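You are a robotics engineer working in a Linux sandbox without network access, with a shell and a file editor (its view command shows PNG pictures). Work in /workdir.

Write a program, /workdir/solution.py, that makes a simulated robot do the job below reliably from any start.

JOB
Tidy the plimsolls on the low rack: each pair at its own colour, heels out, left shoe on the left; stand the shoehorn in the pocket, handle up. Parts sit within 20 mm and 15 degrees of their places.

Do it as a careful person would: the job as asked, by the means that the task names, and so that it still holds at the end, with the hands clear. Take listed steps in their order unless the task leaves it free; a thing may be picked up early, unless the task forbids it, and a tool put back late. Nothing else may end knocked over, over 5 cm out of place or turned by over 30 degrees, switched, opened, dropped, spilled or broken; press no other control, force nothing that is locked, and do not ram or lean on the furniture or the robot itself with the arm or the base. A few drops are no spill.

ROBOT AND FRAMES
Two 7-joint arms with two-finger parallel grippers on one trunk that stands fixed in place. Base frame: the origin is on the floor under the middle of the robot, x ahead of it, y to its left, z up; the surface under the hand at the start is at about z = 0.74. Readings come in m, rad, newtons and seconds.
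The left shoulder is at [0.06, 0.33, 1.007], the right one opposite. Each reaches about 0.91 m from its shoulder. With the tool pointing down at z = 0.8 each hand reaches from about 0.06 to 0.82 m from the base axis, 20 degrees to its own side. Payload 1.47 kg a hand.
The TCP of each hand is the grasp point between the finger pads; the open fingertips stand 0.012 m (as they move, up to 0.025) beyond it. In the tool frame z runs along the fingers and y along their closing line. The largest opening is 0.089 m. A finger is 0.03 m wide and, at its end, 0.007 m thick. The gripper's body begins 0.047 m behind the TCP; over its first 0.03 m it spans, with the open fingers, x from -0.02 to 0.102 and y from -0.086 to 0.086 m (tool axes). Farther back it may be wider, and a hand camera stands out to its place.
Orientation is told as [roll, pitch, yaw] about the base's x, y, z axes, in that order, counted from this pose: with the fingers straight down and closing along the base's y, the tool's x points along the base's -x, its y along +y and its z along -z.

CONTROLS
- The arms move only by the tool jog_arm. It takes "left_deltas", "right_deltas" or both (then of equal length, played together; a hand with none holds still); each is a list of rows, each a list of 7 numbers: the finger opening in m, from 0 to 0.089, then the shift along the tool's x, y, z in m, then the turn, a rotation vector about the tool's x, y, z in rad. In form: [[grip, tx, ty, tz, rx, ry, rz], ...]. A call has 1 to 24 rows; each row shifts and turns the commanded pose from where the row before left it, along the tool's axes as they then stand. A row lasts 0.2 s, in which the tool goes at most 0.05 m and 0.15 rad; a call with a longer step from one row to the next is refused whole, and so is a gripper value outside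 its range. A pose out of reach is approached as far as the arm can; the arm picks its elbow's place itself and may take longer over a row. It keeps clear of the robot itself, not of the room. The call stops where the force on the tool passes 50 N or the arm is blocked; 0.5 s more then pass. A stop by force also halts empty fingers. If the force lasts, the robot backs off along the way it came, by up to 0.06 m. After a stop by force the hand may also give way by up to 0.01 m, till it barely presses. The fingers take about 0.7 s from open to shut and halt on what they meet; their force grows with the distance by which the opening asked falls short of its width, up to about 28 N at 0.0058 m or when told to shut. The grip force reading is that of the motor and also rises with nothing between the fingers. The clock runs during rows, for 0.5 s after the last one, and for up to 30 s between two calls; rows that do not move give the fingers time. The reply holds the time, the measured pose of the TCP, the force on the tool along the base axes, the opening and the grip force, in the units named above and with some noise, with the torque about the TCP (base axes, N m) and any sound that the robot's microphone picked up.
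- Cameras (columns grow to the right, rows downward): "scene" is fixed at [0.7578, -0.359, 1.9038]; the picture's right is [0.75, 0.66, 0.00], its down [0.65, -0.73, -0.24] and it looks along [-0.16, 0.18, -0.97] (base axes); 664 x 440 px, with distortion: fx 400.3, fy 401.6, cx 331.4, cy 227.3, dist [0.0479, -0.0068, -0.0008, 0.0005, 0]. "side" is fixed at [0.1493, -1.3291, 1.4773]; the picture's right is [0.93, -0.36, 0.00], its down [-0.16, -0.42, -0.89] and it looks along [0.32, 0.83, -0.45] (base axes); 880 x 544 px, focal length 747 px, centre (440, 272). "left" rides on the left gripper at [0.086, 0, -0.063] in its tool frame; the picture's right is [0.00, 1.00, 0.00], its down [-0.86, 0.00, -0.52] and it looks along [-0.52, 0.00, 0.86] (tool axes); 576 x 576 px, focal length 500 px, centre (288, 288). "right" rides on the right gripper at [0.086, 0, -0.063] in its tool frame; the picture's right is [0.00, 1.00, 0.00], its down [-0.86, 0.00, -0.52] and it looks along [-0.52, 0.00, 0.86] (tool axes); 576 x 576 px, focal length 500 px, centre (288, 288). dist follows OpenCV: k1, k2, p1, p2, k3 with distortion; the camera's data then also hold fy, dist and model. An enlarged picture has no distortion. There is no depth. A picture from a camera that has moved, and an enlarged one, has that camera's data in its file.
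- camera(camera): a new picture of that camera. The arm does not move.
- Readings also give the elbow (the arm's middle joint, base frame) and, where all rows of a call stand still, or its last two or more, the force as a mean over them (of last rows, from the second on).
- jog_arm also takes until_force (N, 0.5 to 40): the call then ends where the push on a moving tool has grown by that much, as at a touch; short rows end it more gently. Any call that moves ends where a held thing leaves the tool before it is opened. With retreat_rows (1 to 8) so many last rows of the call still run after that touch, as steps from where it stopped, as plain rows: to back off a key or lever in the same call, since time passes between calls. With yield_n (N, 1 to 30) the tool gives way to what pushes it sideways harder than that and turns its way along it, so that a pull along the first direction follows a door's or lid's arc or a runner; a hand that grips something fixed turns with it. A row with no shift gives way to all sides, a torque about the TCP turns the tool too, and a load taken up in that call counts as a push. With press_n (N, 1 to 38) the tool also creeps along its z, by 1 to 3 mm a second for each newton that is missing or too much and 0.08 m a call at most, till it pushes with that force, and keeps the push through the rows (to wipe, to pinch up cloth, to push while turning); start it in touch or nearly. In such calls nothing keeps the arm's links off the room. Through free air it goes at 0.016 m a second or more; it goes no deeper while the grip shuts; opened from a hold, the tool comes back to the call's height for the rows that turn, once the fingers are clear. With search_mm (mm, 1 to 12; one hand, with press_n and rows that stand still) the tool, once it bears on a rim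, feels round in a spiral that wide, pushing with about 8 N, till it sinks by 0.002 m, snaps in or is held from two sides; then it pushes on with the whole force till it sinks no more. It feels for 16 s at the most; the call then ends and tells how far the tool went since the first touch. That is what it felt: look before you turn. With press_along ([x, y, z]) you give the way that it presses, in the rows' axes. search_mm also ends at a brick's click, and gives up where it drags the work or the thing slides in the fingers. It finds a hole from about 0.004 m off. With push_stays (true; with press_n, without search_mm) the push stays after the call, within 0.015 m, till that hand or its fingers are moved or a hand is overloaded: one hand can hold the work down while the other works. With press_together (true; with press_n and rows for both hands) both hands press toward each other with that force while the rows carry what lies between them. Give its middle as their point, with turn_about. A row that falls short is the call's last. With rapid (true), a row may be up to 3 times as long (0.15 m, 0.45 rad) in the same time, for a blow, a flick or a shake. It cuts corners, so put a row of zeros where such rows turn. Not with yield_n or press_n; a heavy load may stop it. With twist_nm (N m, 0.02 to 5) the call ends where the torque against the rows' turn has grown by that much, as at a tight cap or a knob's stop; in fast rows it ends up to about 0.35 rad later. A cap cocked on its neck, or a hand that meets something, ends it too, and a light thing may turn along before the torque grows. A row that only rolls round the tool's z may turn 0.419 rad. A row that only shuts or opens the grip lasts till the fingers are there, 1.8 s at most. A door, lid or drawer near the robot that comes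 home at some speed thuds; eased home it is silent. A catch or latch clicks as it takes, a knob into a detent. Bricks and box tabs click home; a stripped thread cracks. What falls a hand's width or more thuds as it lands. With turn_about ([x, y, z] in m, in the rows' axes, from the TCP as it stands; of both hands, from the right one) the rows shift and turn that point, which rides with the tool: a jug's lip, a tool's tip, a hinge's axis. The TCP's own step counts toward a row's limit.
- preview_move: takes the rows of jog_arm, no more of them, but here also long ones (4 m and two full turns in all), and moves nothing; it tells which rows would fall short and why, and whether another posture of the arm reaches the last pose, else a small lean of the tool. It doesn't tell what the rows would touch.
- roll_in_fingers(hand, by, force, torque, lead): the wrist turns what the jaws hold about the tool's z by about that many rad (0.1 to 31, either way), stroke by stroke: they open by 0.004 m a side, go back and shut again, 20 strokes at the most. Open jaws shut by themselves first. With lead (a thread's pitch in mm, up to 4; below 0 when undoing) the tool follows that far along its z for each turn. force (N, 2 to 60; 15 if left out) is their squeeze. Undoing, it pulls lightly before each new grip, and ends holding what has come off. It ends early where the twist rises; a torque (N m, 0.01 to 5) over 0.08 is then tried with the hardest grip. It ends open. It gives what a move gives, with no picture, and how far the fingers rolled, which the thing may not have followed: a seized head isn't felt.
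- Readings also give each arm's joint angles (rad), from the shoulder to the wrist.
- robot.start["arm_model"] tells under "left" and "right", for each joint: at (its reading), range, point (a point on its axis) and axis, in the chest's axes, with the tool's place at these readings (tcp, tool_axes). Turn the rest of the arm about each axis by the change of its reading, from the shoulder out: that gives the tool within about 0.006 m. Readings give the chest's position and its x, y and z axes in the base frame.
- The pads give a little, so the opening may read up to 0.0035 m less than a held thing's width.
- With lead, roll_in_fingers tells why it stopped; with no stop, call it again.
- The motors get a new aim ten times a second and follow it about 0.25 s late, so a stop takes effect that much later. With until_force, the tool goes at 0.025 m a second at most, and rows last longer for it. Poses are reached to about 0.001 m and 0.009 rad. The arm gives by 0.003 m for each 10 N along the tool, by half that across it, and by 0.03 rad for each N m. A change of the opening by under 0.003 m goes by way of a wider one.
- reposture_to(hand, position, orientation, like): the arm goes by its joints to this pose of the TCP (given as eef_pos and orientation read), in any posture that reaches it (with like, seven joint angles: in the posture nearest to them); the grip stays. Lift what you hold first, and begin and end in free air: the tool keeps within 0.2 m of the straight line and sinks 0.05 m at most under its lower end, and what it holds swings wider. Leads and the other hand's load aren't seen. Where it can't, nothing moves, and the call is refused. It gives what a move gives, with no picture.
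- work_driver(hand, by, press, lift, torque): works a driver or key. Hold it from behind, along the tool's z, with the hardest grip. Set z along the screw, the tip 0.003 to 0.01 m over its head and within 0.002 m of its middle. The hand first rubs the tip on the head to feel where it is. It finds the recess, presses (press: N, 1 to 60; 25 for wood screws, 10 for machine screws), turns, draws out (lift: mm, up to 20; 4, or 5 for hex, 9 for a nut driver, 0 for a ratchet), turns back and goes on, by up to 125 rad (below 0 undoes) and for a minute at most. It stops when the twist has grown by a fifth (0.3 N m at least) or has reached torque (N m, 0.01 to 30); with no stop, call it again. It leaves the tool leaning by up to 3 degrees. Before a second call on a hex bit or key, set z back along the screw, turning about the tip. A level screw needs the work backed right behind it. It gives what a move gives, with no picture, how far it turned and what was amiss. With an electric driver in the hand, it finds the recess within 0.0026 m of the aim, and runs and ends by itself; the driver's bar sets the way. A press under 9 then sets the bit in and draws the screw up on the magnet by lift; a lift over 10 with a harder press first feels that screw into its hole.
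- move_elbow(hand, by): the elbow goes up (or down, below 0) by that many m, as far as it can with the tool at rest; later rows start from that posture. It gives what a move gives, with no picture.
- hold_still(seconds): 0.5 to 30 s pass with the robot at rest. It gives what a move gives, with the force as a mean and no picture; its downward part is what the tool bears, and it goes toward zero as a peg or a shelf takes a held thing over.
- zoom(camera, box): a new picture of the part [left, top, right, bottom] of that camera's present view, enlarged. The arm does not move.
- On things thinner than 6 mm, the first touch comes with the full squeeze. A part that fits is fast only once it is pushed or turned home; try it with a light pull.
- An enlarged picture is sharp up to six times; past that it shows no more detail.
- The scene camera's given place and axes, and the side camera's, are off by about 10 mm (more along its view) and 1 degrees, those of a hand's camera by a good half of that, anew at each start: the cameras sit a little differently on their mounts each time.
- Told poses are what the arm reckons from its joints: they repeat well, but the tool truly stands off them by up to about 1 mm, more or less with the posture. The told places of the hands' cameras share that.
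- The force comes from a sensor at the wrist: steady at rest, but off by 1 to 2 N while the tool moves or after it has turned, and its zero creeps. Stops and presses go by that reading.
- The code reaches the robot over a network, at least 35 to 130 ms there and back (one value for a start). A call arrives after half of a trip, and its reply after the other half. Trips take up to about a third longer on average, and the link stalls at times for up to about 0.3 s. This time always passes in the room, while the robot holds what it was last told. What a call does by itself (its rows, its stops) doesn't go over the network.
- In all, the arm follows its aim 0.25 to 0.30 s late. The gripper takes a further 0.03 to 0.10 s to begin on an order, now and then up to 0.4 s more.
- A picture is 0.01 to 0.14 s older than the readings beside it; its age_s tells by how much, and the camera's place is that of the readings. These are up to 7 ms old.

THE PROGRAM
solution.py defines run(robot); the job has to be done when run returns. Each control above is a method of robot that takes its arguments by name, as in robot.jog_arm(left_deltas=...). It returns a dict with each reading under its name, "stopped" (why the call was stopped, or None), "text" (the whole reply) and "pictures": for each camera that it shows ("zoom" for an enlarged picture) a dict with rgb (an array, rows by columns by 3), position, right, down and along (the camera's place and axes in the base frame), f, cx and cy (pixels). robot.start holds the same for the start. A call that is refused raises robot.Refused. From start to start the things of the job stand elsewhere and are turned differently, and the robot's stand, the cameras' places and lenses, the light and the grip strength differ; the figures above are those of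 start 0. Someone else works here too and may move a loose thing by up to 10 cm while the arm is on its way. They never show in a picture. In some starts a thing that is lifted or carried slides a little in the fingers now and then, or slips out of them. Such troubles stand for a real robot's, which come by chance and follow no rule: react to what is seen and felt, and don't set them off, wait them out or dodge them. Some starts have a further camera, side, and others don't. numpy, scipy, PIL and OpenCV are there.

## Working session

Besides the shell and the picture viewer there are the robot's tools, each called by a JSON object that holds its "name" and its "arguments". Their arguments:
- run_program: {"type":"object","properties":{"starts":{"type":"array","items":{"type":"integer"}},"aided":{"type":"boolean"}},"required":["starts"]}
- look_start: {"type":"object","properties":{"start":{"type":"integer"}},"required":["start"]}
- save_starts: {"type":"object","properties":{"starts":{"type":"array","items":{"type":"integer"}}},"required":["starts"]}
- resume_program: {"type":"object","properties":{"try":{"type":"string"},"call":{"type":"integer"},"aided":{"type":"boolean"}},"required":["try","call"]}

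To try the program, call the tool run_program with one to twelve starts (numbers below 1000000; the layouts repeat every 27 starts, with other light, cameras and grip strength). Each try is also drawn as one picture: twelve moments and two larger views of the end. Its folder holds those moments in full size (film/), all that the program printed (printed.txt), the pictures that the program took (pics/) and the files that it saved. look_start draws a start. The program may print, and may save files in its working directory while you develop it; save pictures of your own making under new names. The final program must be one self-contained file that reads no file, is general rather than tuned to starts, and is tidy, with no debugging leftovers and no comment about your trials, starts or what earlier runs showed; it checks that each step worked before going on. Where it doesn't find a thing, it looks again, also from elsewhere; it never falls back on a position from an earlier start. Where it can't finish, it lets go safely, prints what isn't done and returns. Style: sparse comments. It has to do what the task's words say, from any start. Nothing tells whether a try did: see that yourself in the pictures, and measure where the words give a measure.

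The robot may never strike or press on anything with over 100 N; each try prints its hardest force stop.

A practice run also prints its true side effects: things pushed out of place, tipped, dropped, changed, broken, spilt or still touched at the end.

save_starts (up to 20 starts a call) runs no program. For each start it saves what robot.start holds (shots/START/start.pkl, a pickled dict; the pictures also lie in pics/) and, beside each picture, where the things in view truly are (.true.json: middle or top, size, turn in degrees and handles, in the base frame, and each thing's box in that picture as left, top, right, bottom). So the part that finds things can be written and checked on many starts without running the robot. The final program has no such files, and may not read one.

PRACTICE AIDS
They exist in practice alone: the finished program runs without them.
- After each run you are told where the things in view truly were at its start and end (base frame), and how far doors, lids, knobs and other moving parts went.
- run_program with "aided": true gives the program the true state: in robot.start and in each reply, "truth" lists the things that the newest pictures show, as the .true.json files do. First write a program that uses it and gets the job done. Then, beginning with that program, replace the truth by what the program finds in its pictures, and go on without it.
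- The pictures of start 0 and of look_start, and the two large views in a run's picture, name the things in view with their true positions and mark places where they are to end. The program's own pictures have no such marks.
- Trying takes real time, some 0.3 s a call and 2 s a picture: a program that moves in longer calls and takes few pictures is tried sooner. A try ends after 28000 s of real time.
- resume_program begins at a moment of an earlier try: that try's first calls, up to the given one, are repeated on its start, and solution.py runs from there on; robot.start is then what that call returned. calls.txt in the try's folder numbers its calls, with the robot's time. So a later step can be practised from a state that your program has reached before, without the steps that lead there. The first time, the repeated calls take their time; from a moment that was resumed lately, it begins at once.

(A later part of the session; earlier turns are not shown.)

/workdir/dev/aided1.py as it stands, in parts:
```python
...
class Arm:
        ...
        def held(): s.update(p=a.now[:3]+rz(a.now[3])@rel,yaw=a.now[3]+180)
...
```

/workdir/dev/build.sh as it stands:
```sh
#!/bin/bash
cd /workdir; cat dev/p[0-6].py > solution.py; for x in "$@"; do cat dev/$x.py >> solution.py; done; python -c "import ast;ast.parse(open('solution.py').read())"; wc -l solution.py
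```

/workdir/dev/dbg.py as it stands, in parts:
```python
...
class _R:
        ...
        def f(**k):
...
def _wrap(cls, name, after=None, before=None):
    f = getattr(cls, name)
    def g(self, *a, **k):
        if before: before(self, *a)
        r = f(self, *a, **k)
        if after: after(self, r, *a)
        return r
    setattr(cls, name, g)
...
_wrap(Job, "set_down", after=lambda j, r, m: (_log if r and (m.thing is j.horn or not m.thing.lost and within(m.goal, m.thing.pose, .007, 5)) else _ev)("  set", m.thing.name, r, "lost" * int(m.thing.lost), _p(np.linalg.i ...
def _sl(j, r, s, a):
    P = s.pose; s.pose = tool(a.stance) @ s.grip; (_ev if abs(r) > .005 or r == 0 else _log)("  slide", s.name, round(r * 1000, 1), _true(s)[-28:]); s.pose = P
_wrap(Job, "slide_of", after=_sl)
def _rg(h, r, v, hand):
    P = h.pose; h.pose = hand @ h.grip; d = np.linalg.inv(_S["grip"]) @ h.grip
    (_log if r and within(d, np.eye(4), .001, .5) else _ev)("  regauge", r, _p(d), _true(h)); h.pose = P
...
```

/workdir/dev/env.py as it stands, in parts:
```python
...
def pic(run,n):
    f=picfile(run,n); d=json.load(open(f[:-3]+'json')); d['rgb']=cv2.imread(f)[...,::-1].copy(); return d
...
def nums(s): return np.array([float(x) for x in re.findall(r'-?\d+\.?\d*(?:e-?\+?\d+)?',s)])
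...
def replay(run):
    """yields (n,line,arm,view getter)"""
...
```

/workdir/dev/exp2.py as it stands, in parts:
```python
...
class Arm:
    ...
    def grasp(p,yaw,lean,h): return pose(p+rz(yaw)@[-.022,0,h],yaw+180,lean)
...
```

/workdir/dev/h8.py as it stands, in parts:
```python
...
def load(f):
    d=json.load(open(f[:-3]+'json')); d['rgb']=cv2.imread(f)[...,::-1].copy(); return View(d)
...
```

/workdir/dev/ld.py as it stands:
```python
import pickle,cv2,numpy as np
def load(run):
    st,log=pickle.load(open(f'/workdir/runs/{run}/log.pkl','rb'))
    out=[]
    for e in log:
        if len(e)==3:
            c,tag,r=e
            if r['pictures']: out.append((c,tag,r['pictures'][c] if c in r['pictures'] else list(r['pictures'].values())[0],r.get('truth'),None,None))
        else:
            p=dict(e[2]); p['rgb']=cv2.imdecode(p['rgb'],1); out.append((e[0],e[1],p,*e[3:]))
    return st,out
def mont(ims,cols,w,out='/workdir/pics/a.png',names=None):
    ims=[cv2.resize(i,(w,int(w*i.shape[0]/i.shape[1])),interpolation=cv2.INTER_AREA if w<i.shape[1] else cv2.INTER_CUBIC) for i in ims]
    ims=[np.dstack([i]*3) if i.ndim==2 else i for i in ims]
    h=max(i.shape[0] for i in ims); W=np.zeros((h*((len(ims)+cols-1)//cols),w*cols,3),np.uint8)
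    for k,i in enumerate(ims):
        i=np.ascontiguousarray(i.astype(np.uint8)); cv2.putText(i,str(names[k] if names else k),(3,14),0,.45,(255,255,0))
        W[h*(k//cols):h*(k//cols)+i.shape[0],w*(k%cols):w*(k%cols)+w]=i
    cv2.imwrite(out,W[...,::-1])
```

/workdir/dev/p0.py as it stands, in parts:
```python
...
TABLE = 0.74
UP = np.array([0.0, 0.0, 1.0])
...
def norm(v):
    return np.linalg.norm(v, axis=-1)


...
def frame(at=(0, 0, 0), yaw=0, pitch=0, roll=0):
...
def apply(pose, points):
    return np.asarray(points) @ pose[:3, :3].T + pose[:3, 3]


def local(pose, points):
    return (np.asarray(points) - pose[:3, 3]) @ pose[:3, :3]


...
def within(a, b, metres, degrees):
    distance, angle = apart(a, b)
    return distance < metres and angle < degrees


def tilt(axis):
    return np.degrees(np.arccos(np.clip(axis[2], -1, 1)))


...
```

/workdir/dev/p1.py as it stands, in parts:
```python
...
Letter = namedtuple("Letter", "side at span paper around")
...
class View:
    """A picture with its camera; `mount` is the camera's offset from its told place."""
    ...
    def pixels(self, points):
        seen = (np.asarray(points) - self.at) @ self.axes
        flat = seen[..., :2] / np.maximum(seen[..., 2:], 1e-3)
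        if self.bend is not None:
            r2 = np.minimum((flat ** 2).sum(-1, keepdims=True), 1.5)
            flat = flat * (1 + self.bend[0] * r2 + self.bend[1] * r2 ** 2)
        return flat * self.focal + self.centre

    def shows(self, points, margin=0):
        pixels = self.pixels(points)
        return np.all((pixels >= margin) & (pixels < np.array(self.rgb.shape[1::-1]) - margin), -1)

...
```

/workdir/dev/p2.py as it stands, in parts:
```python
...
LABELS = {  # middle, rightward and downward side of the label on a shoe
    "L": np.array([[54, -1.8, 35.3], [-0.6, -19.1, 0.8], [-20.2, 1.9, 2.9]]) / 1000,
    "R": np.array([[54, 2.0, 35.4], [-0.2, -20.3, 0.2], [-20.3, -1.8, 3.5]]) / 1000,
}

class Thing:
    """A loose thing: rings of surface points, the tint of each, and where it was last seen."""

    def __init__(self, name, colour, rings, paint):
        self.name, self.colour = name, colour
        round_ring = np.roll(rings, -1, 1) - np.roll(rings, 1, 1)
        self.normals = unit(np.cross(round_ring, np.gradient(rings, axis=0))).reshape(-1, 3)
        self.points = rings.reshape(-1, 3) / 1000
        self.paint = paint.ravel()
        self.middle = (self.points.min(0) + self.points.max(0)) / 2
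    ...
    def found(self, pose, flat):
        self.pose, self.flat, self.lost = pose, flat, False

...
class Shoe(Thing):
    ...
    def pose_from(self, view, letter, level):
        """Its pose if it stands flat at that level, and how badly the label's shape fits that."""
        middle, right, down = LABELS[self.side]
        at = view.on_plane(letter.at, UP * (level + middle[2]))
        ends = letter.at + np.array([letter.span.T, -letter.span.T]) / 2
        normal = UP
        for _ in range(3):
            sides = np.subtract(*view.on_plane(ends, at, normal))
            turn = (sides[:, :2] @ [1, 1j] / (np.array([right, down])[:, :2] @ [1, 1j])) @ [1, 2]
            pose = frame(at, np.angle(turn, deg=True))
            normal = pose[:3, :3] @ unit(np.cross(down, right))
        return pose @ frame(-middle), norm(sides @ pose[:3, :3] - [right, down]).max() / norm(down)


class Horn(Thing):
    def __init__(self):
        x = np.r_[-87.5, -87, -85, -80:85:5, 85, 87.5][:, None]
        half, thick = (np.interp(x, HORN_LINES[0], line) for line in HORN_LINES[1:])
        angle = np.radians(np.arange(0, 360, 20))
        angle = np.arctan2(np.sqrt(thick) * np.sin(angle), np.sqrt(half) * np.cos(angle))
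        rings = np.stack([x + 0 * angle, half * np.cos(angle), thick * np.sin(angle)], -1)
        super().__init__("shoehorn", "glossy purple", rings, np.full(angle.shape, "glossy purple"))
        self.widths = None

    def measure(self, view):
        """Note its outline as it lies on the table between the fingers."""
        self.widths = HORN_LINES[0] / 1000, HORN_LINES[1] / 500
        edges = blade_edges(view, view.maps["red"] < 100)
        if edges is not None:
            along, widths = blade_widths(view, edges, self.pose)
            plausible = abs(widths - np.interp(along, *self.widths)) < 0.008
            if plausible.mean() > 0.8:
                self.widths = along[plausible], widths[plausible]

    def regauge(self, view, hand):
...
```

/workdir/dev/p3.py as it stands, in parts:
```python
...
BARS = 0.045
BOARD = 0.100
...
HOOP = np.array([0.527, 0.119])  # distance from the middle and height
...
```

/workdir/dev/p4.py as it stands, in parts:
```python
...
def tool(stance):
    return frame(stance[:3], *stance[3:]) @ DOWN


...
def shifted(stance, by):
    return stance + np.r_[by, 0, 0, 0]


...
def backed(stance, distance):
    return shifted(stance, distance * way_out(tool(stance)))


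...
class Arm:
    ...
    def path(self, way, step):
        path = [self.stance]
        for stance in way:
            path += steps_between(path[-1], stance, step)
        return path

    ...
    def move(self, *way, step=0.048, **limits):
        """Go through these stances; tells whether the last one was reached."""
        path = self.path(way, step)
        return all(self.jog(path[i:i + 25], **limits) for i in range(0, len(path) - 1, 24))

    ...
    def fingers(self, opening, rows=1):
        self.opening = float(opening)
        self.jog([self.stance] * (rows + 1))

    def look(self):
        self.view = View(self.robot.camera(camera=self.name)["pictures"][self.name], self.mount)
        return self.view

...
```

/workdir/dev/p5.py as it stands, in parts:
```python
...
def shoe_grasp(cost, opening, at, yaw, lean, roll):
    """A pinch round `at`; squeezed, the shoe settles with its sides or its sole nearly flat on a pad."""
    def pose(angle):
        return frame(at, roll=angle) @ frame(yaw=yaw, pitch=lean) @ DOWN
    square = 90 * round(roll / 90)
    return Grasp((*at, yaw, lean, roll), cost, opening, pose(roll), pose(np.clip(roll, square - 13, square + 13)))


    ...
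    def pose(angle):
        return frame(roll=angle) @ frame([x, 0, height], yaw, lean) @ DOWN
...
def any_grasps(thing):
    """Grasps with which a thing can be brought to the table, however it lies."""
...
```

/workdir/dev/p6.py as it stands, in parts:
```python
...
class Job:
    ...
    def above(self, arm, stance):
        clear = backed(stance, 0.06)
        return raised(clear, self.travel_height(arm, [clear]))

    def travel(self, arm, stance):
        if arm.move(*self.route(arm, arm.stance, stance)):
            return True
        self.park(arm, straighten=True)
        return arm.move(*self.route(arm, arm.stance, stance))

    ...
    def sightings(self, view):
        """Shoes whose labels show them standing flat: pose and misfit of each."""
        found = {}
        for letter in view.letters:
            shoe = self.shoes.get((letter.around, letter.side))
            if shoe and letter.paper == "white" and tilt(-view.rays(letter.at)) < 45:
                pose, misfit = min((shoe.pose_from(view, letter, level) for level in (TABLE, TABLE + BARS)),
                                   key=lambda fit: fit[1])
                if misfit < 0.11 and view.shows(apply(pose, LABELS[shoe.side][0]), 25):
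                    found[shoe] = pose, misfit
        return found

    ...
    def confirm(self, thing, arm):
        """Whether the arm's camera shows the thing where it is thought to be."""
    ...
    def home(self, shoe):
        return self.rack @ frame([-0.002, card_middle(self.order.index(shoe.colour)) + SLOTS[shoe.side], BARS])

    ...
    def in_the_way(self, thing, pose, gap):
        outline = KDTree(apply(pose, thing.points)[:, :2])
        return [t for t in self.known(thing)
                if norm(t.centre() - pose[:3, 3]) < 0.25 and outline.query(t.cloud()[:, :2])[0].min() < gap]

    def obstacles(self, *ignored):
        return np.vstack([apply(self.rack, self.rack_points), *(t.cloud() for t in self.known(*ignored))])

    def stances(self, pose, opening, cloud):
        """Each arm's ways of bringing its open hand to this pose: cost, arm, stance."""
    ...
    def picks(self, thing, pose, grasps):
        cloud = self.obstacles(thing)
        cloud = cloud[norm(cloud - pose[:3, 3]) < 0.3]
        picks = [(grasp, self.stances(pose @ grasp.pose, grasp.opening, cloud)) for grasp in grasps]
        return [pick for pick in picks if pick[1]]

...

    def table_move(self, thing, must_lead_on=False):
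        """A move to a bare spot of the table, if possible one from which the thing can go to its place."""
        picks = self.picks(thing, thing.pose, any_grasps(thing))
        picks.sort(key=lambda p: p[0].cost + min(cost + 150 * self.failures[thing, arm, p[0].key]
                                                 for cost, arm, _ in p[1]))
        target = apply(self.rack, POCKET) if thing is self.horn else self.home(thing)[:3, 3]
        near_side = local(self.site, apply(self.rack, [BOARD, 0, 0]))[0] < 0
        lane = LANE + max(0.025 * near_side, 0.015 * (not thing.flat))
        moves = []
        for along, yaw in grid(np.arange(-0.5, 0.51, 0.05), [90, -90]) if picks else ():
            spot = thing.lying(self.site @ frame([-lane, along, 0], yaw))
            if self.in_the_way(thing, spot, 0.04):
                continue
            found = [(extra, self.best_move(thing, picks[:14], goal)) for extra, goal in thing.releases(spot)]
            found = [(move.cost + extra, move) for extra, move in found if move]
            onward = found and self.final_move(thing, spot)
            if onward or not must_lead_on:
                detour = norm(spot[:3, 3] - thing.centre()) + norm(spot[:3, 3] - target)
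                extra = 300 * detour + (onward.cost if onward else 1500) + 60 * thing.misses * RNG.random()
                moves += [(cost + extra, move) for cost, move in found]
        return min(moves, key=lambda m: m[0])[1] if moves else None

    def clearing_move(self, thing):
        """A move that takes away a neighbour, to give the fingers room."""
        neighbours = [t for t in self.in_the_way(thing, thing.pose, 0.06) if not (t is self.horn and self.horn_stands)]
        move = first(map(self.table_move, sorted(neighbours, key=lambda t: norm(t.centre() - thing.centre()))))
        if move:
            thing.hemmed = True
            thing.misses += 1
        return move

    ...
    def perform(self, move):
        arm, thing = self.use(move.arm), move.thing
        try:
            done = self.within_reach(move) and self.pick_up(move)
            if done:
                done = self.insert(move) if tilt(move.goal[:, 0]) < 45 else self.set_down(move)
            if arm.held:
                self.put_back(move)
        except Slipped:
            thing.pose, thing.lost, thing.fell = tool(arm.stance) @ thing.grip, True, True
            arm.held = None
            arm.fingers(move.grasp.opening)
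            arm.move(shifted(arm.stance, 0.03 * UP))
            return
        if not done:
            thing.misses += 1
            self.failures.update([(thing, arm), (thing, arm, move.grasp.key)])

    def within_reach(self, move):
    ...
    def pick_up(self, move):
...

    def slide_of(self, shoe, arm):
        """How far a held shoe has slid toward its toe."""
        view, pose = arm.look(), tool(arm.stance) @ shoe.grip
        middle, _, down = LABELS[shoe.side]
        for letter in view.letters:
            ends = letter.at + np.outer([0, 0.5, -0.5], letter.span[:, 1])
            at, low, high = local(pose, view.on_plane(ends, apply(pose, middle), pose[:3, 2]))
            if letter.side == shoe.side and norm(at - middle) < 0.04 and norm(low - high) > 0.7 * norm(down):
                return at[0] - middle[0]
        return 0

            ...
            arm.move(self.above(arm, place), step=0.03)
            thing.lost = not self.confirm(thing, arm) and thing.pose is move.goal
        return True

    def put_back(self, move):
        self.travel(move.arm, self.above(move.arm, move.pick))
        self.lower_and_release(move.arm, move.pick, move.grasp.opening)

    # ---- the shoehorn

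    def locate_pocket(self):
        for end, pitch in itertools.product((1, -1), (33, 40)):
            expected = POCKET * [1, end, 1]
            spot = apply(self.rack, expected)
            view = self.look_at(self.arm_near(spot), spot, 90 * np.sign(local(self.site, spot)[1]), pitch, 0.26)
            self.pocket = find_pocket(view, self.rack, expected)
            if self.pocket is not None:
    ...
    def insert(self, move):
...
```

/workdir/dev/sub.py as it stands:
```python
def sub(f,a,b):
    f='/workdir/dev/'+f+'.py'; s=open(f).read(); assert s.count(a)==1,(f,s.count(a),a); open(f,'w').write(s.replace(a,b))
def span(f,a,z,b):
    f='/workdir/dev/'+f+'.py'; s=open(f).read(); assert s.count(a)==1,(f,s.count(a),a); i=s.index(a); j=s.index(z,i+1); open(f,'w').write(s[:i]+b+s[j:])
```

View /workdir/pics/a.png

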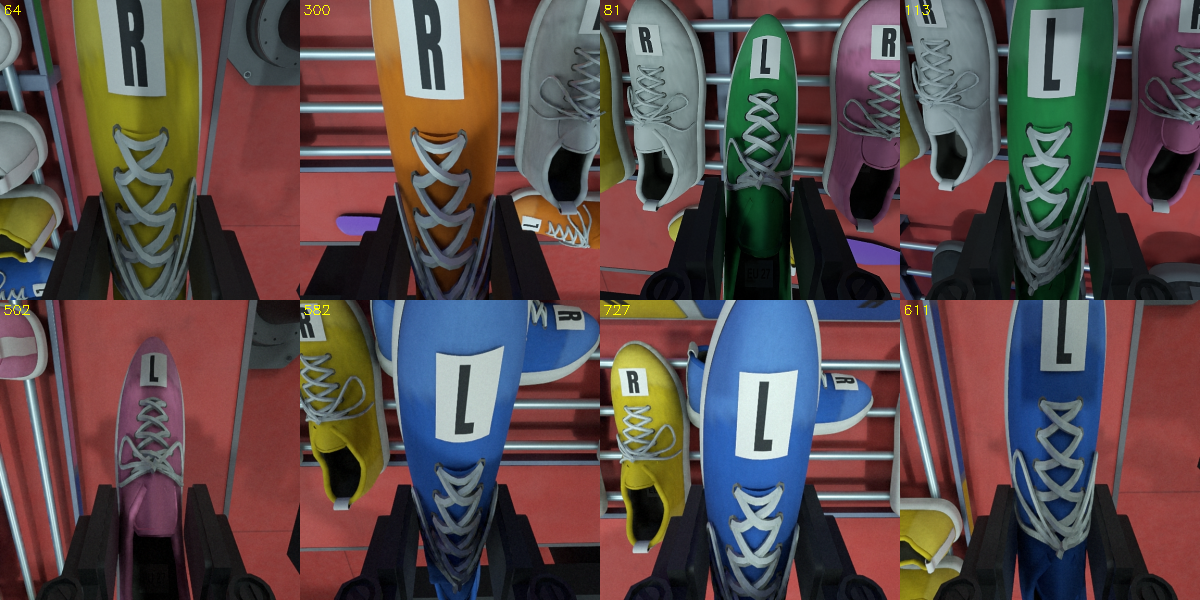

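```bash
cd /workdir/dev; cat > k4.py <<'EOF'
from env import *
D=[]
for d in sorted(glob.glob('/workdir/runs/025_*')):
    run=os.path.basename(d)
    for n,l,arm,get in replay(run):
        if l.startswith('MOVE'): name=l.split()[1:3]; key=nums(l[l.index('['):l.index(']')]); z0=nums(l[l.index('cost'):])[3]; z1=nums(l[l.index('->')+2:])[2]
        if ' slide ' in l:
            v=get(); D.append(dict(run=run,n=n,name=name,key=key,z0=z0,z1=z1,w=arm.width,st=arm.stance,mount=arm.mount,letters=[tuple(x) for x in v.letters],l=l,cnt=0)); 
        elif D and 'jog_' in l and D[-1]['run']==run:
            D[-1]['cnt']+=1
            if D[-1]['cnt']==2: D[-1]['touch']=arm.stance[2]-TABLE-D[-1]['z1']-D[-1]['key'][2]
pickle.dump(D,open('/tmp/held.pkl','wb'))
EOF
python k4.py; cat > k5.py <<'EOF'
from env import *
D=pickle.load(open('/tmp/held.pkl','rb')); R=[]
for d in D:
    if d['run'].endswith('11750') and d['n']>760: continue
    s=Shoe(*d['name']); k=d['key']; g=shoe_grasp(0,0,k[:3],*k[3:]); s.grip=np.linalg.inv(g.settled); v=View(pic(d['run'],d['n']),d['mount']); hand=tool(d['st'])
    L=[Letter(*x) for x in d['letters'] if x[0]==s.side and abs(x[1][0]-288)<70 and abs(x[2][1,1])>40]
    m,r,dn=LABELS[s.side]; p=v.pixels(apply(hand@s.grip,[m,m+r/2,m-r/2,m+dn/2,m-dn/2]))
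    if not L: print(d['run'][9:],d['n'],'none',round(d['touch']*1000),d['w']); continue
    l=L[0]; x=[l.at[1]-p[0,1],l.span[0,0]/(p[1]-p[2])[0],l.span[1,1]/(p[3]-p[4])[1],d['w']*1000,d['touch']*1000,d['z0']*1000,k[4]]; R.append(x)
    if abs(x[2]-1)>.15 or x[4]>7: print(d['run'][9:],d['n'],np.round(x,2))
R=np.array(R); print(len(R),np.percentile(R,[10,50,90],axis=0).round(2))
EOF
python k5.py
```

```text
10990 64 none 2 0.0308
10990 82 [-26.74   0.6    0.84  30.4    3.    45.    -8.  ]
10990 300 none 2 0.0308
11750 130 [ 0.21  0.62  0.98 31.6   9.   45.    8.  ]
11750 146 [-9.3   0.55  0.87 29.6  11.    0.    8.  ]
11750 230 [42.49  0.33  0.38 30.4  48.   45.    8.  ]
11750 246 [165.46   0.81   0.78  31.6   41.     0.     8.  ]
11750 291 [-10.36   0.63   0.99  32.    50.     0.     0.  ]
11750 502 [25.1   0.36  0.41 30.   64.   45.    8.  ]
11750 582 [79.99  0.71  0.95 30.8  34.    0.    0.  ]
11750 611 [-42.25   0.62   0.89  30.8    7.    70.     5.  ]
11750 627 [-2.23  0.63  1.02 31.2  41.    0.    8.  ]
11750 644 [78.06  0.9   1.34 35.2  16.   45.   18.  ]
11750 661 [-35.81   1.21   1.62  40.4   10.    45.    18.  ]
11750 693 [-62.63   0.43   0.52  31.2  147.    66.     5.  ]
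11750 710 [-6.07  0.64  1.01 30.   45.    0.    8.  ]
11750 727 [101.71   0.89   1.3   36.    18.    45.    18.  ]
11750 743 none 2 0.0384
12130 47 [-9.79  0.61  1.01 30.5   8.   45.    8.  ]
12130 114 none 2 0.0307
12130 283 none 4 0.0305
13460 81 [ 6.35  0.4   0.53 29.2  11.   45.    8.  ]
13460 164 [-13.8    0.54   0.91  28.3   11.    45.     8.  ]
14030 178 none 3 0.0313
15170 65 none 1 0.0317
15170 285 none 2 0.0312
15550 75 none 3 0.0304
15550 113 none 2 0.0308
15550 350 none 1 0.0311
15740 132 none 2 0.0296
15740 244 [-3.18  0.63  1.06 30.4   7.   45.    8.  ]
211 [[-12.3    0.59   0.95  30.     1.     0.     0.  ]
 [ -2.87   0.61   1.    30.8    3.    45.     8.  ]
 [  5.56   0.64   1.04  32.     5.    45.     8.  ]]
```

```bash
cd /workdir && cat > /tmp/e.py <<'EOF'
import sys; sys.path.insert(0,'dev')
from sub import *
sub('p2','''        return pose @ frame(-middle), norm(sides @ pose[:3, :3] - [right, down]).max() / norm(down)
''','''        return pose @ frame(-middle), norm(sides @ pose[:3, :3] - [right, down]).max() / norm(down)

    def slid(self, slide):
        """Its grip after a shift along the tool's x and z and a swing about the pinch."""
        return frame([slide[0], 0, slide[1] + 0.012], pitch=slide[2]) @ frame([0, 0, -0.012]) @ self.grip

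    def slide(self, view, hand, width):
        """How it has slid between the pads, by its label, which narrows as the shoe is squeezed."""
        middle, right, down = LABELS[self.side]
        sides = np.array([right * width / 0.0505, down])

        def errors(slide, letter):
            ends = view.pixels(apply(hand @ self.slid(slide), middle + np.array([sides, -sides]) / 2))
            return np.r_[(ends.mean((0, 1)) - letter.at) / [25, 3],
                         (np.diag(ends[0] - ends[1]) - np.diag(letter.span)) / norm(letter.span.T) / 0.04,
                         slide / [0.008, 0.008, 60]]

        fits = [least_squares(errors, [0, 0, swing], x_scale=[0.001, 0.001, 1], args=[letter])
                for letter in view.letters if letter.side == self.side and letter.paper == "white"
                for swing in (0, 40, -40)]
        best = min(fits, key=lambda fit: fit.cost, default=None)
        return best.x if best and best.cost < 12 else np.zeros(3)
''')
EOF
python /tmp/e.py; cd dev; cat > k6.py <<'EOF'
from env import *
D=pickle.load(open('/tmp/held.pkl','rb')); R=[]
_ls=least_squares
def least_squares(*a,**k): f=_ls(*a,**k); C.append(f.cost); return f
for d in D:
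    s=Shoe(*d['name']); k=d['key']; g=shoe_grasp(0,0,k[:3],*k[3:]); s.grip=np.linalg.inv(g.settled); v=View(pic(d['run'],d['n']),d['mount']); hand=tool(d['st'])
    v.letters=[Letter(*x) for x in d['letters']]; C=[]
    x=s.slide(v,hand,d['w']); A=hand@s.grip; B=hand@s.slid(x)
    hang=apply(A,s.points)[:,2].min()-apply(B,s.points)[:,2].min(); dx=local(A,apply(B,s.middle))[0]; old=nums(d['l'])[0]
    r=[*(x*[1000,1000,1]),min(C+[99]),hang*1000,d['touch']*1000,dx*1000,old]; R.append(r)
    if (abs(x[2])>8 or 12<r[3] and old) and d['n']<800: print(d['run'][9:],d['n'],np.round(r,1))
print(np.percentile(R,[10,50,90],axis=0).round(1))
EOF
python k6.py
```

```text
10990 82 [ 1.7 10.2  3.6 99.  14.8  3.   0.8  2.8]
10990 99 [ 2.5 -2.  -4.4 99.   5.6  2.   2.8  2.7]
10990 115 [-0.8  1.4  1.3 99.   3.4  3.   0.6  0.5]
10990 131 [ 1.6  0.2  1.1 99.   1.2  2.   2.1  0.5]
10990 148 [ 1.5 -0.9 -0.1 99.  -1.3  2.   1.4  0.5]
10990 164 [-0.2 -0.  -0.5 99.   0.9  3.   0.4  0.9]
10990 180 [-0.3 -0.2  0.8 99.   1.   3.   0.2  0.6]
10990 198 [ 1.   0.2  3.1 99.   4.1  2.   1.6  0.5]
10990 214 [ 2.4 -0.4  1.3 99.   0.9  3.   2.8  1.7]
10990 230 [-0.  -0.1  0.7 99.   0.7  2.   0.5  2.4]
10990 247 [ 0.6 -0.3 -1.  99.   1.4  3.   1.1  0.4]
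10990 263 [ 0.3  0.3  1.9 99.   2.7  1.   0.9  0.5]
10990 281 [-0.4 -0.8 -2.7 99.   3.9  1.   0.1  1.3]
10990 316 [ 0.6 -0.1 -0.9 99.   1.4  3.   1.1  1.5]
11370 48 [ 0.4  0.  -1.8 99.   3.2  3.   0.9  1.2]
11370 65 [-0.7  2.  -1.8 99.   5.1  4.  -0.4  1.4]
11370 82 [ 0.6 -0.2  0.4 99.   0.3  1.   1.1  0.2]
11370 98 [ 0.3  1.4  1.3 99.   2.9  3.   1.4  1.2]
11370 115 [ 1.9 -0.6 -0.  99.  -1.2  2.   2.1  1.1]
11370 131 [ 0.7 -0.5 -1.3 99.   1.   2.   0.9  1. ]
11370 147 [-0.3 -0.  -1.  99.   1.7  2.   0.2  0.2]
11370 163 [ 0.7 -0.2 -0.4 99.   0.4  4.   1.2  0.5]
11370 181 [ 0.8 -0.3  1.6 99.   1.7  1.   1.4  0.3]
11370 197 [ 1.   0.1 -0.3 99.   0.1  3.   1.4  1.5]
11370 213 [ 0.9 -0.9 -0.4 99.  -0.2  1.   1.4  0.9]
11370 231 [-0.4  1.8  0.9 99.   2.9  1.   0.1 -0.3]
11370 247 [ 0.3  0.1  0.4 99.   0.5  2.   0.8  0.7]
11370 265 [ 1.3  0.1 -1.  99.   1.9  2.   1.8  1.3]
11370 298 [ 0.3 -0.2 -2.2 99.   3.6  2.   0.8  0.5]
11750 47 [-0.4  0.3 -0.2 99.   0.6  1.   0.1  0.8]
11750 64 [ 1.5  0.4 -3.4 99.   6.5  6.   2.   1.9]
11750 81 [ 0.5  0.3  1.7 99.   2.4  4.   1.1  0.1]
11750 97 [ 0.1  0.9  1.4 99.   2.7  2.   1.1  0.3]
11750 114 [ 0.   0.1  0.3 99.   0.4  2.   0.5 -0.3]
11750 130 [-0.3 -0.3 -1.  99.   1.6  9.   0.2 -0.6]
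11750 146 [ 1.2 -2.6 -9.3 99.  12.6 11.   1.2  1.2]
11750 162 [ 1.7 -1.1 -0.9 99.   0.2  2.   2.   0.1]
11750 180 [ 0.5  0.2  2.6 99.   3.5  2.   1.1 -0.3]
11750 196 [ 0.6 -0.2  2.1 99.   2.5  1.   1.2  1. ]
11750 212 [-0.9 -0.8 -1.8 99.   2.5  3.  -0.5 -0.4]
11750 230 [  0.7   7.3 -44.8  99.   69.1  48.   -1.3   0. ]
11750 246 [ -2.1  12.5  36.5  99.   51.2  41.   -2.6 -24.8]
11750 275 [ 5.8 -0.2  0.3 99.  -0.3  3.   6.2  5.7]
11750 291 [ 0.7 -0.  -0.9 99.   1.6 50.   1.2  0.5]
11750 307 [ 1.8  0.1  1.1 99.   1.2  2.   2.3  0.3]
11750 323 [-14.  -19.2  10.4  99.   -6.5   1.  -13.8   0. ]
11750 358 [-0.4  0.2  0.4 99.   0.8  2.   0.1 -0.2]
11750 374 [-1.9  0.3 -2.5 99.   4.9  3.  -1.4 -0.7]
11750 391 [-19.3 -17.3  10.1  99.   -4.9   5.  -19.1   0. ]
11750 407 [ 0.  -0.2 -0.5 99.   0.7  3.   0.5  0.5]
11750 438 [ 0.8  0.   0.  99.   0.   2.   1.3  0.3]
11750 454 [ 0.6 -0.1  0.3 99.   0.2  3.   1.1  0.6]
11750 470 [ 2.3 -0.2  1.3 99.   1.2  2.   2.7  0.5]
11750 486 [-0.   0.   2.3 99.   3.1  1.   0.4  0.2]
11750 502 [  6.1   3.  -44.1  99.   63.4  64.    3.6   0. ]
11750 518 [ 1.6 -0.9 -0.7 99.   0.   5.   2.   0.9]
11750 534 [ 0.3 -0.1  1.1 99.   1.3  2.   0.8  0.4]
11750 550 [-0.  -0.4  0.2 99.  -0.1  3.   0.4  0.4]
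11750 566 [ 1.7 -0.2  0.8 99.   0.7  2.   2.2  0.7]
11750 582 [ -1.9   5.6  16.7  99.   25.2  34.   -2.1 -12.9]
11750 611 [  6.7  -7.2 -12.3  99.   13.1   7.    5.9   7.2]
11750 644 [ -5.3  -5.9  19.5  99.   19.9  16.   -6.9 -13.5]
11750 661 [ 8.9 -2.7 22.6 99.  21.8 10.   7.3  6. ]
11750 693 [ 17.8   2.9 -35.4  99.   53.9 147.   15.    0. ]
11750 710 [ 1.1 -1.   1.1 99.   0.4 45.   1.5  1.3]
11750 727 [ -8.8  -7.8  17.4  99.   16.9  18.  -10.7 -18.8]
11750 775 [ 4.6 -1.6 -1.8 99.   1.3  3.   4.9  4.7]
11750 791 [-1.6 -0.2  0.1 99.   0.2 40.  -1.1  0.2]
12130 65 [-1.1 -0.  -0.8 99.   1.5  2.  -0.6 -1. ]
12130 82 [-0.5 -0.  -0.7 99.   1.   5.   0.   0.7]
12130 98 [ 0.9 -0.7 -4.1 99.   5.9  4.   1.1  1.7]
12130 114 [ 0.   0.1 -0.1 99.   0.3  2.   0.5  0.3]
12130 131 [ 0.6 -0.   0.9 99.   1.   3.   1.1  0.1]
12130 147 [ 0.3  0.3  0.9 99.   1.5  2.   0.8  0.2]
12130 165 [ 1.  -0.2  1.6 99.   1.7  1.   1.5 -0.4]
12130 183 [ 2.4  0.1  3.7 99.   4.6  4.   3.   1.2]
12130 199 [ 2.4  0.1  4.1 99.   5.1  2.   3.   1.3]
12130 215 [ 1.1 -0.1  2.2 99.   2.7  2.   1.5  0.3]
12130 232 [ 0.1 -0.3  0.4 99.   0.1  4.   0.6  0.2]
12130 248 [ 0.9 -0.1  1.4 99.   1.6  3.   1.3  0.6]
12130 266 [-2.5 -0.2 -0.2 99.   0.5  2.  -2.  -0.7]
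12130 283 [-0.5  0.1 -1.3 99.   2.3  4.   0.  -0.5]
12130 299 [ 0.9 -0.1 -1.6 99.   2.6  2.   1.4  0.8]
13080 47 [-0.9 -0.1  0.  99.   0.1  1.  -0.4 -0.4]
13080 64 [-1.9  3.6  0.5 99.   3.6  3.  -1.9 -0.8]
13080 82 [-0.9  0.3  1.5 99.   2.3  2.  -0.3 -1.2]
13080 99 [-0.4 -0.9 -2.2 99.   3.   4.  -0.  -0.6]
13080 118 [-0.4 -0.3  0.7 99.   0.8  3.   0.  -0.1]
13080 135 [ 0.8 -0.3  0.5 99.   0.3  3.   1.2  0.1]
13080 151 [ 0.3  0.4  1.  99.   1.7  2.   0.9  0.2]
13080 167 [-0.9  0.3 -1.  99.   2.1  3.  -0.3  0.3]
13080 183 [-1.  -0.5  0.6 99.   0.4  2.  -0.6 -0.3]
13080 201 [ 1.1  0.2  3.1 99.   4.2  3.   1.7 -0.1]
13080 217 [ 0.7 -0.3  1.5 99.   1.6  3.   1.2  2.1]
13080 233 [ 0.  -0.5 -0.9 99.   0.9  3.   0.4  0.5]
13080 266 [ 0.1 -0.2  0.2 99.   0.   4.   0.6 -0.6]
13080 284 [-0.2 -0.9 -1.6 99.   1.9  2.   0.3 -0.1]
13080 301 [-1.6 -1.2 -0.3 99.  -0.7  1.  -1.1 -1.2]
13080 319 [-0.6  0.2 -2.  99.   3.7  3.  -0.1 -0.9]
13460 64 [ 1.6 -5.1 -9.8 99.  11.9  3.   1.9  3.4]
13460 81 [  6.6   0.3 -33.7  99.   48.   11.    4.    0. ]
13460 97 [ 2.1 -1.4 -3.  99.   2.3  5.   2.   0.3]
13460 113 [-0.7 -0.1 -0.9 99.   1.5  3.  -0.2  0.1]
13460 130 [-0.2 -0.   0.1 99.   0.1  3.   0.3  0.1]
13460 146 [ 0.1  0.1 -0.5 99.   0.9  3.   0.6  0.6]
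13460 164 [ 1.2 -1.4 -7.  99.  10.5 11.   1.4  2.5]
13460 182 [ 2.1  0.6  2.9 99.   4.   3.   2.8  1.4]
13460 198 [ 1.3  0.4  2.3 99.   3.1  4.   1.9  0.9]
13460 214 [ 1.9  0.1  1.  99.   1.   3.   2.4  0.3]
13460 232 [ 0.1 -0.1 -1.  99.   1.7  3.   0.5  0.7]
13460 250 [ 1.  -0.   0.8 99.   0.9  3.   1.5  1. ]
13460 268 [-0.5 -2.  -3.2 99.   3.7  4.  -0.3  0.2]
13460 285 [ 1.1 -0.9 -2.5 99.   3.3  4.   1.5  1. ]
13460 301 [ 1.8 -1.9 -2.9 99.   2.9  3.   2.1  1.5]
14030 45 [-1.2  0.1 -1.7 99.   3.3  4.  -0.7 -0.9]
14030 65 [ 0.6  1.7 -0.4 99.   2.5  3.   0.8  0.2]
14030 83 [-1.8 -0.2  1.  99.   1.5  1.  -1.2  0.5]
14030 100 [ 0.7 -0.   0.4 99.   0.4  4.   1.2 -0.4]
14030 118 [-0.4  1.3  1.6 99.   3.5  2.   0.9  1.3]
14030 135 [ 0.4  0.1  1.7 99.   2.1  3.   0.9  0.2]
14030 151 [-0.1 -0.6  0.6 99.   0.2  2.   0.3  0.9]
14030 196 [-0.3 -1.3 -0.7 99.   0.1  3.   0.  -0.6]
14030 214 [ 1.2 -1.1  1.8 99.   1.1  4.   1.6  1. ]
14030 230 [ 1.1 -0.2  2.7 99.   3.2  2.   1.7  2.1]
14030 246 [ 0.5  0.4  3.6 99.   4.9  0.   1.   0.4]
14030 263 [-0.6  0.1  0.7 99.   1.   2.  -0.1 -0.3]
14030 279 [-1.2 -0.2  0.8 99.   1.1  3.  -0.7 -0.5]
14030 297 [-0.7  0.1 -1.3 99.   2.3  4.  -0.1 -0.6]
14030 314 [-0.6 -0.3 -0.9 99.   1.2  2.  -0.1 -0.2]
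14030 332 [ 0.9  0.7 -2.2 99.   4.3  4.   1.5  0.9]
14790 47 [-0.6  0.2 -2.  99.   3.8  3.  -0.   0.3]
14790 66 [ 0.2 -0.1 -2.3 99.   3.9  1.   0.7  0.8]
14790 83 [ 0.6  0.2 -1.1 99.   1.7  3.   1.1  0.9]
14790 99 [ 0.6  0.  -1.  99.   0.9  2.   1.   1.3]
14790 115 [-0.4  0.4 -0.7 99.   1.8  2.   0.2 -0.1]
14790 132 [ 0.3  0.  -0.1 99.   0.1  3.   0.8  0.9]
14790 148 [ 0.1  0.  -0.2 99.   0.4  3.   0.6  0.2]
14790 166 [-0.6 -0.   1.  99.   1.3  3.  -0.1  0.5]
14790 184 [ 1.8  0.3  2.5 99.   3.4  3.   2.5  0.8]
14790 211 [ 1.1 -0.4  2.2 99.   2.4  2.   1.7  0.9]
14790 227 [-0.8 -0.1  0.1 99.   0.2  2.  -0.3  0.6]
14790 245 [ 0.5 -0.2  0.7 99.   0.6  3.   0.9  0.5]
14790 261 [ 0.4 -0.   1.4 99.   1.8  2.   0.9  1.4]
14790 279 [ 1.3  0.6 -2.  99.   3.9  3.   1.9  1.2]
14790 296 [ 0.2  0.  -2.  99.   3.5  3.   0.7  1.3]
14790 314 [ 0.8  0.9 -1.8 99.   3.9  2.   1.4 -0.1]
14980 73 [-0.8  0.3 -3.  99.   5.5  2.  -0.3 -0.7]
14980 92 [-0.5  4.1  1.1 99.   5.2  2.  -1.2  0.9]
14980 110 [ 0.8 -1.1 -1.  99.  -0.5  4.   0.5 -0.9]
14980 128 [-0.3 -1.9 -2.8 99.   2.6  3.  -0.2 -1.1]
14980 145 [ 0.5 -0.2 -0.8 99.   1.1  3.   0.9  0.1]
14980 163 [ 0.7  1.6  1.1 99.   2.6  3.   1.9 -0.5]
14980 180 [ 1.3  0.  -0.8 99.   0.9  4.   1.7  0.9]
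14980 196 [ 0.7 -1.   0.2 99.  -0.9  2.   0.9  0.5]
14980 212 [ 0.4  0.  -1.3 99.   2.2  4.   0.9  0.6]
14980 228 [ 0.5  0.2  2.3 99.   3.1  3.   1.   1. ]
14980 246 [ 1.8  0.4  4.2 99.   5.7  2.   2.5  1.1]
14980 262 [ 0.8  1.   3.1 99.   4.9  4.   1.6  1.2]
14980 278 [ 0.6  0.8  0.  99.   0.8  3.   1.1  1.4]
14980 295 [ 0.9  2.1  2.6 99.   5.3  1.   1.4 -0.3]
14980 311 [ 1.8 -0.   0.9 99.   0.9  3.   2.3  0.6]
14980 329 [-2.5  1.  -2.7 99.   5.5  2.  -2.1  0.5]
14980 346 [-2.6 -0.2 -3.4 99.   5.9  3.  -2.1 -0.8]
14980 362 [-0.6 -1.  -4.2 99.   6.3  4.  -0.2 -0.9]
15170 48 [-0.4 -0.1 -1.3 99.   2.3  3.   0.2  0.5]
15170 65 [-1.1  0.9 -1.8 99.   3.9  1.  -0.9  1.5]
15170 83 [ 1.7 -0.2 -1.2 99.   1.4  3.   2.2  1.5]
15170 118 [-0.5  0.6  0.4 99.   1.3  2.   0.4  1.6]
15170 135 [ 1.  -0.5 -0.7 99.   0.5  4.   1.4  0.3]
15170 151 [-1.3 -0.  -0.1 99.   0.4  2.  -0.7 -0.3]
15170 167 [-0.5 -0.3 -1.1 99.   1.6  2.  -0.   0.9]
15170 183 [-1.2 -0.1  1.1 99.   1.6  2.  -0.7 -0.1]
15170 201 [ 0.7  0.5  2.8 99.   4.2  2.   1.3  1.1]
15170 217 [-0.3 -0.1  2.5 99.   3.2 -0.   0.3  0.2]
15170 233 [ 1.  -0.4  0.2 99.  -0.3  3.   1.4  0.5]
15170 251 [-0.5 -0.6 -0.9 99.   1.   4.  -0.   0.7]
15170 267 [-0.1  0.   1.1 99.   1.5  1.   0.4  0.7]
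15170 302 [ 0.3 -0.5 -0.4 99.   0.2  2.   0.8  1. ]
15170 320 [ 0.4  0.6 -2.2 99.   4.3  3.   1.   1.3]
15550 94 [-0.5 -1.   1.4 99.   0.9  4.  -0.1  0.2]
15550 131 [-0.3 -0.3 -0.9 99.   1.2  3.   0.1 -0.7]
15550 148 [ 0.9 -0.9 -1.3 99.   1.   4.   1.2  1. ]
15550 166 [-1.4  0.9  0.1 99.   1.   3.  -0.9  0.4]
15550 184 [-0.4 -0.3 -0.1 99.  -0.2  1.   0.1 -0.4]
15550 201 [-0.5 -0.5 -1.3 99.   1.9  3.  -0.1 -1.1]
15550 217 [ 1.  -0.1  0.5 99.   0.4  1.   1.4  1.6]
15550 234 [ 0.3  0.1  2.  99.   2.6  3.   0.9  1.2]
15550 251 [-0.4  0.5  1.2 99.   2.1  1.   0.1  0.1]
15550 267 [ 0.6 -0.3 -1.7 99.   2.6  2.   1.   0.6]
15550 284 [-0.9 -0.2 -0.6 99.   1.   1.  -0.4  0.2]
15550 300 [-0.2 -0.4 -1.  99.   1.5  4.   0.3  0.1]
15550 334 [-0.8 -0.3  0.5 99.   0.4  1.  -0.3 -0.4]
15740 46 [ 0.4  0.5  0.5 99.   1.1  2.   0.9  0.4]
15740 63 [ 1.9 -0.1 -0.7 99.   1.1  2.   2.4  0.7]
15740 97 [ 0.4  0.4  0.1 99.   0.5  2.   0.9  0.6]
15740 114 [ 0.1 -0.3  1.  99.   1.   1.   0.6  0.1]
15740 148 [ 0.7  0.3 -1.1 99.   2.1  2.   1.2  0.2]
15740 165 [ 0.6  0.3  0.2 99.   0.4  3.   1.1  0.7]
15740 182 [-0.6  0.1  0.3 99.   0.4  2.  -0.1  1.1]
15740 199 [ 2.6  0.1  0.2 99.   0.3  3.   3.1  2.1]
15740 228 [ 0.9  0.2  0.8 99.   1.2  1.   1.5  0.1]
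15740 244 [ 0.8  0.   2.8 99.   3.5  7.   1.3  0.1]
15740 261 [ 2.3  0.1  0.7 99.   1.  -0.   2.8  1.4]
15740 277 [ 0.3  0.3 -0.9 99.   1.8  4.   0.8  0.6]
15740 294 [-0.3  0.3  0.3 99.   0.7  2.   0.2  0.1]
15740 311 [ 0.7 -0.7 -1.7 99.   2.2  5.   1.1  0.3]
15740 327 [ 3.1 -0.1 -3.2 99.   5.   5.   3.5  1.4]
[[-1.2 -1.3 -2.5 99.   0.   1.  -0.9 -0.7]
 [ 0.4 -0.1  0.  99.   1.6  3.   0.8  0.4]
 [ 2.2  0.6  3.1 99.   8.  12.9  2.8  1.7]]
```

```bash
cd /workdir/dev; sed -i 's/^def least_squares(\*a,\*\*k): \(.*\)$/def ls2(*a,**k): \1\nimport env; env.least_squares=ls2/; s/if (abs(x\[2\])>8 or 12<r\[3\] and old) and d\[.n.\]<800/if 2.5<r[3]<98/' k6.py; python k6.py; python - <<'EOF'
from env import *
L=[('025_start11750',n) for n in (323,391,693)]
mont([pic(r,n)['rgb'] for r,n in L],3,250,names=[n for r,n in L])
EOF
```

```text
10990 82 [ 1.7 10.2  3.6  5.8 14.8  3.   0.8  2.8]
10990 99 [ 2.5 -2.  -4.4  3.3  5.6  2.   2.8  2.7]
11750 323 [-14.  -19.2  10.4   5.5  -6.5   1.  -13.8   0. ]
11750 391 [-19.3 -17.3  10.1   6.7  -4.9   5.  -19.1   0. ]
11750 611 [  6.7  -7.2 -12.3   2.7  13.1   7.    5.9   7.2]
11750 693 [ 17.8   2.9 -35.4   2.9  53.9 147.   15.    0. ]
11750 727 [ -8.8  -7.8  17.4   2.9  16.9  18.  -10.7 -18.8]
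11750 1040 [ -7.7 -10.6  15.8   5.7  12.   13.  -10.5 -17.5]
11750 1121 [ -5.1  -5.9  16.5   3.2  16.5  20.   -6.5 -12.5]
11750 1241 [ -4.3 -13.8  15.9  11.2   8.    7.   -8.2 -13.3]
11750 1391 [ -5.6  -7.3  18.4   2.8  17.4  17.   -7.6 -13.8]
[[-1.2 -1.3 -2.5  0.1  0.   1.  -0.9 -0.7]
 [ 0.4 -0.1  0.   0.3  1.6  3.   0.8  0.4]
 [ 2.2  0.6  3.1  2.2  8.  12.9  2.8  1.7]]
```

View /workdir/pics/a.png

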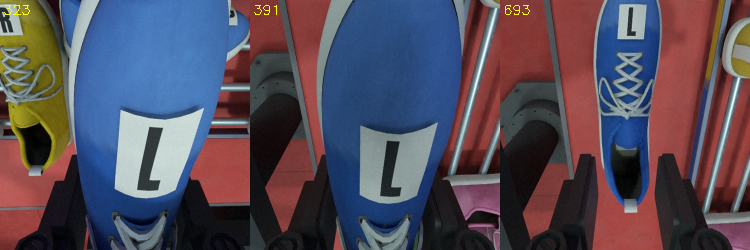

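```bash
cd /workdir && cat > /tmp/e.py <<'EOF'
import sys; sys.path.insert(0,'dev')
from sub import *
span('p2','    def slid(self, slide):','    def slide(self','')
sub('p2','hand @ self.slid(slide), middle','hand @ swung(slide) @ self.grip, middle')
sub('p2','''class Thing:
''','''def swung(slide):
    """A shift along the tool's x and z, and a swing about the pinch."""
    return frame([slide[0], 0, slide[1] + 0.012], pitch=slide[2]) @ frame([0, 0, -0.012])


class Thing:
''')
span('p6','    def slide_of(','    # ---- the shoehorn','''    def levelled(self, move):
        """The stance that makes up for a shoe's slide in the fingers, as far as there is room."""
        arm, shoe = move.arm, move.thing
        shoe.grip = np.linalg.inv(move.grasp.settled)
        slide = shoe.slide(arm.look(), tool(arm.stance), arm.width)
        shoe.grip = swung(slide) @ shoe.grip
        for share in (1, 0.75, 0.5, 0.25) if abs(slide[2]) > 10 else ():
            pose = tool(move.place) @ np.linalg.inv(swung(slide * [1, 1, share]))
            for _, same, stance in self.stances(pose, move.grasp.opening, self.obstacles(shoe)):
                if same is arm and abs(stance[3] - move.place[3]) < 90:
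                    return stance
        return shifted(move.place, -slide[0] * tool(move.place)[:3, 0])

    def lower(self, arm, stance):
        """Go down till the held thing touches; tells whether that came no sooner than expected."""
        arm.move(shifted(stance, 0.065 * UP), step=0.025)
        arm.move(shifted(stance, -(0.003 if arm.held.flat else 0.012) * UP), step=0.005, until_force=4)
        return arm.stance[2] < stance[2] + 0.018

    def release(self, arm, opening, grounded):
        thing, arm.held = arm.held, None
        thing.pose, thing.lost = tool(arm.stance) @ thing.grip, True
        thing.fell, thing.hemmed = not grounded, False
        arm.fingers(opening)
        arm.move(backed(arm.stance, 0.06), step=0.02)

    def lay_horn(self, move):
        if not self.travel(move.arm, shifted(move.place, 0.065 * UP)):
            return False
        self.release(move.arm, move.grasp.opening, self.lower(move.arm, move.place))
        return True

    def set_down(self, move):
        arm, shoe = move.arm, move.thing
        if not self.travel(arm, self.above(arm, move.place)):
            return False
        homeward = within(move.goal, self.home(shoe), 0.001, 1)
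        grounded = self.lower(arm, self.levelled(move))
        if not grounded:
            for other in self.in_the_way(shoe, move.goal, 0.11):
                other.lost = True
            if homeward:
                self.set_aside(move)
                return False
        self.release(arm, move.grasp.opening, grounded)
        shoe.placings += homeward
        if grounded and tilt(move.goal[:, 2]) < 5:
            shoe.found(move.goal, flat=True)
            arm.move(self.above(arm, move.place), step=0.03)
            shoe.lost = not self.confirm(shoe, arm) and shoe.pose is move.goal
        return True

    def set_aside(self, move):
        """Take a shoe that would not go down in its place to the table instead."""
        arm, shoe = move.arm, move.thing
        arm.move(shifted(arm.stance, 0.04 * UP), step=0.01)
        shoe.pose = move.goal
        detour = self.table_move(shoe, picks=[(move.grasp, [(0, arm, move.place)])])
        if detour:
            self.set_down(detour)

    def put_back(self, move):
        self.travel(move.arm, self.above(move.arm, move.pick))
        self.release(move.arm, move.grasp.opening, self.lower(move.arm, move.pick))

''')
sub('p6','''            done = self.within_reach(move) and self.pick_up(move)
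            if done:
                done = self.insert(move) if tilt(move.goal[:, 0]) < 45 else self.set_down(move)
''','''            done = self.within_reach(move) and self.pick_up(move) and self.deliver(move)
''')
sub('p6','''    def levelled(self''','''    def deliver(self, move):
        if move.thing is not self.horn:
            return self.set_down(move)
        return self.insert(move) if tilt(move.goal[:, 0]) < 45 else self.lay_horn(move)

    def levelled(self''')
sub('p6','def table_move(self, thing, must_lead_on=False):','def table_move(self, thing, must_lead_on=False, picks=None):')
sub('p6','''        picks = self.picks(thing, thing.pose, any_grasps(thing))
''','''        picks = picks or self.picks(thing, thing.pose, any_grasps(thing))
''')
sub('p6','''            thing.hemmed = True
''','''            thing.hemmed = thing.lost = True
''')
sub('p6','''                if misfit < 0.11 and view.shows(apply(pose, LABELS[shoe.side][0]), 25):
''','''                x, y, z = local(self.rack, pose[:3, 3])
                borne = (z > BARS / 2) == (abs(x) < BOARD and abs(y) < HOOP[0])
                if borne and misfit < 0.11 and view.shows(apply(pose, LABELS[shoe.side][0]), 25):
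''')
span('dbg','def _sl(','def _rg(','''_wrap(Shoe, "slide", after=lambda s, r, *a: (_ev if norm(r / [.008, .01, 10]) > 1 else _log)("  slide", s.name, (r * [1000, 1000, 1]).round(1)))
_wrap(Job, "lower", after=lambda j, r, a, s: (_log if r else _ev)("  lower", r, round(1000 * (a.stance[2] - s[2]))))
''')
EOF
python /tmp/e.py; dev/build.sh dbg; grep -n "^ *23[3-7] \|^ *145[23] " runs/025_start11750/calls.txt | cut -c1-100
```

```text
1648 solution.py
233:233 390.7 s jog_arm
234:234 392.0 s jog_arm
235:235 392.9 s jog_arm
236:236 393.0 s camera
237:237 393.5 s preview_move
1452:1452 2279.7 s camera
1453:1453 2283.7 s jog_arm
```

{"name": "resume_program", "arguments": {"try": "025_start11750", "call": 251}}

```text
start 11750: the program ran to its end; ended at 1071 s after 383 calls; force stops 0; side effects: none; picture: runs/026_start11750/film.png
truly, at the start (base frame, m): low plimsoll rack middle [0.573, 0.062, 0.806], turned -91.0 degrees; yellow plimsoll middle [0.57, 0.199, 0.819], turned 1.0 degrees; yellow plimsoll middle [0.559, -0.317, 0.819], turned 178.0 degrees; blue plimsoll middle [0.565, 0.293, 0.819], turned 178.0 degrees; blue plimsoll middle [0.569, 0.371, 0.819], turned 177.0 degrees; pink plimsoll middle [0.569, 0.545, 0.819], turned -178.0 degrees; pink plimsoll middle [0.565, -0.051, 0.819], turned -2.0 degrees; green plimsoll middle [0.557, -0.395, 0.819], turned -179.0 degrees; green plimsoll middle [0.575, 0.465, 0.819], turned 1.0 degrees; orange plimsoll middle [0.56, -0.223, 0.819], turned 179.0 degrees; orange plimsoll middle [0.563, -0.145, 0.819], turned 177.0 degrees; white plimsoll middle [0.565, 0.029, 0.818], turned 178.0 degrees; white plimsoll middle [0.569, 0.121, 0.819], turned -3.0 degrees; shoehorn middle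 [0.363, -0.328, 0.747], turned -80.0 degrees
truly, at the end (base frame, m): low plimsoll rack middle [0.578, 0.063, 0.806], turned -91.0 degrees; yellow plimsoll middle [0.574, 0.547, 0.819], turned 1.0 degrees; yellow plimsoll middle [0.572, 0.467, 0.819], turned -2.0 degrees; blue plimsoll middle [0.57, 0.371, 0.819], turned 0.0 degrees; blue plimsoll middle [0.57, 0.294, 0.819], turned -1.0 degrees; pink plimsoll middle [0.566, 0.2, 0.819], turned 0.0 degrees; pink plimsoll middle [0.573, 0.122, 0.819], turned -3.0 degrees; green plimsoll middle [0.565, 0.026, 0.819], turned 0.0 degrees; green plimsoll middle [0.567, -0.05, 0.819], turned -3.0 degrees; orange plimsoll middle [0.562, -0.144, 0.819], turned -1.0 degrees; orange plimsoll middle [0.56, -0.223, 0.819], turned -2.0 degrees; white plimsoll middle [0.559, -0.314, 0.818], turned 0.0 degrees; white plimsoll middle [0.559, -0.396, 0.819], turned -1.0 degrees; shoehorn middle [0.555, -0.469, 0.839], turned -92.0 degrees
All plimsolls and the shoehorn are in place.
{'straighten': 6, 'moves': 13} real 1408 events 7
```

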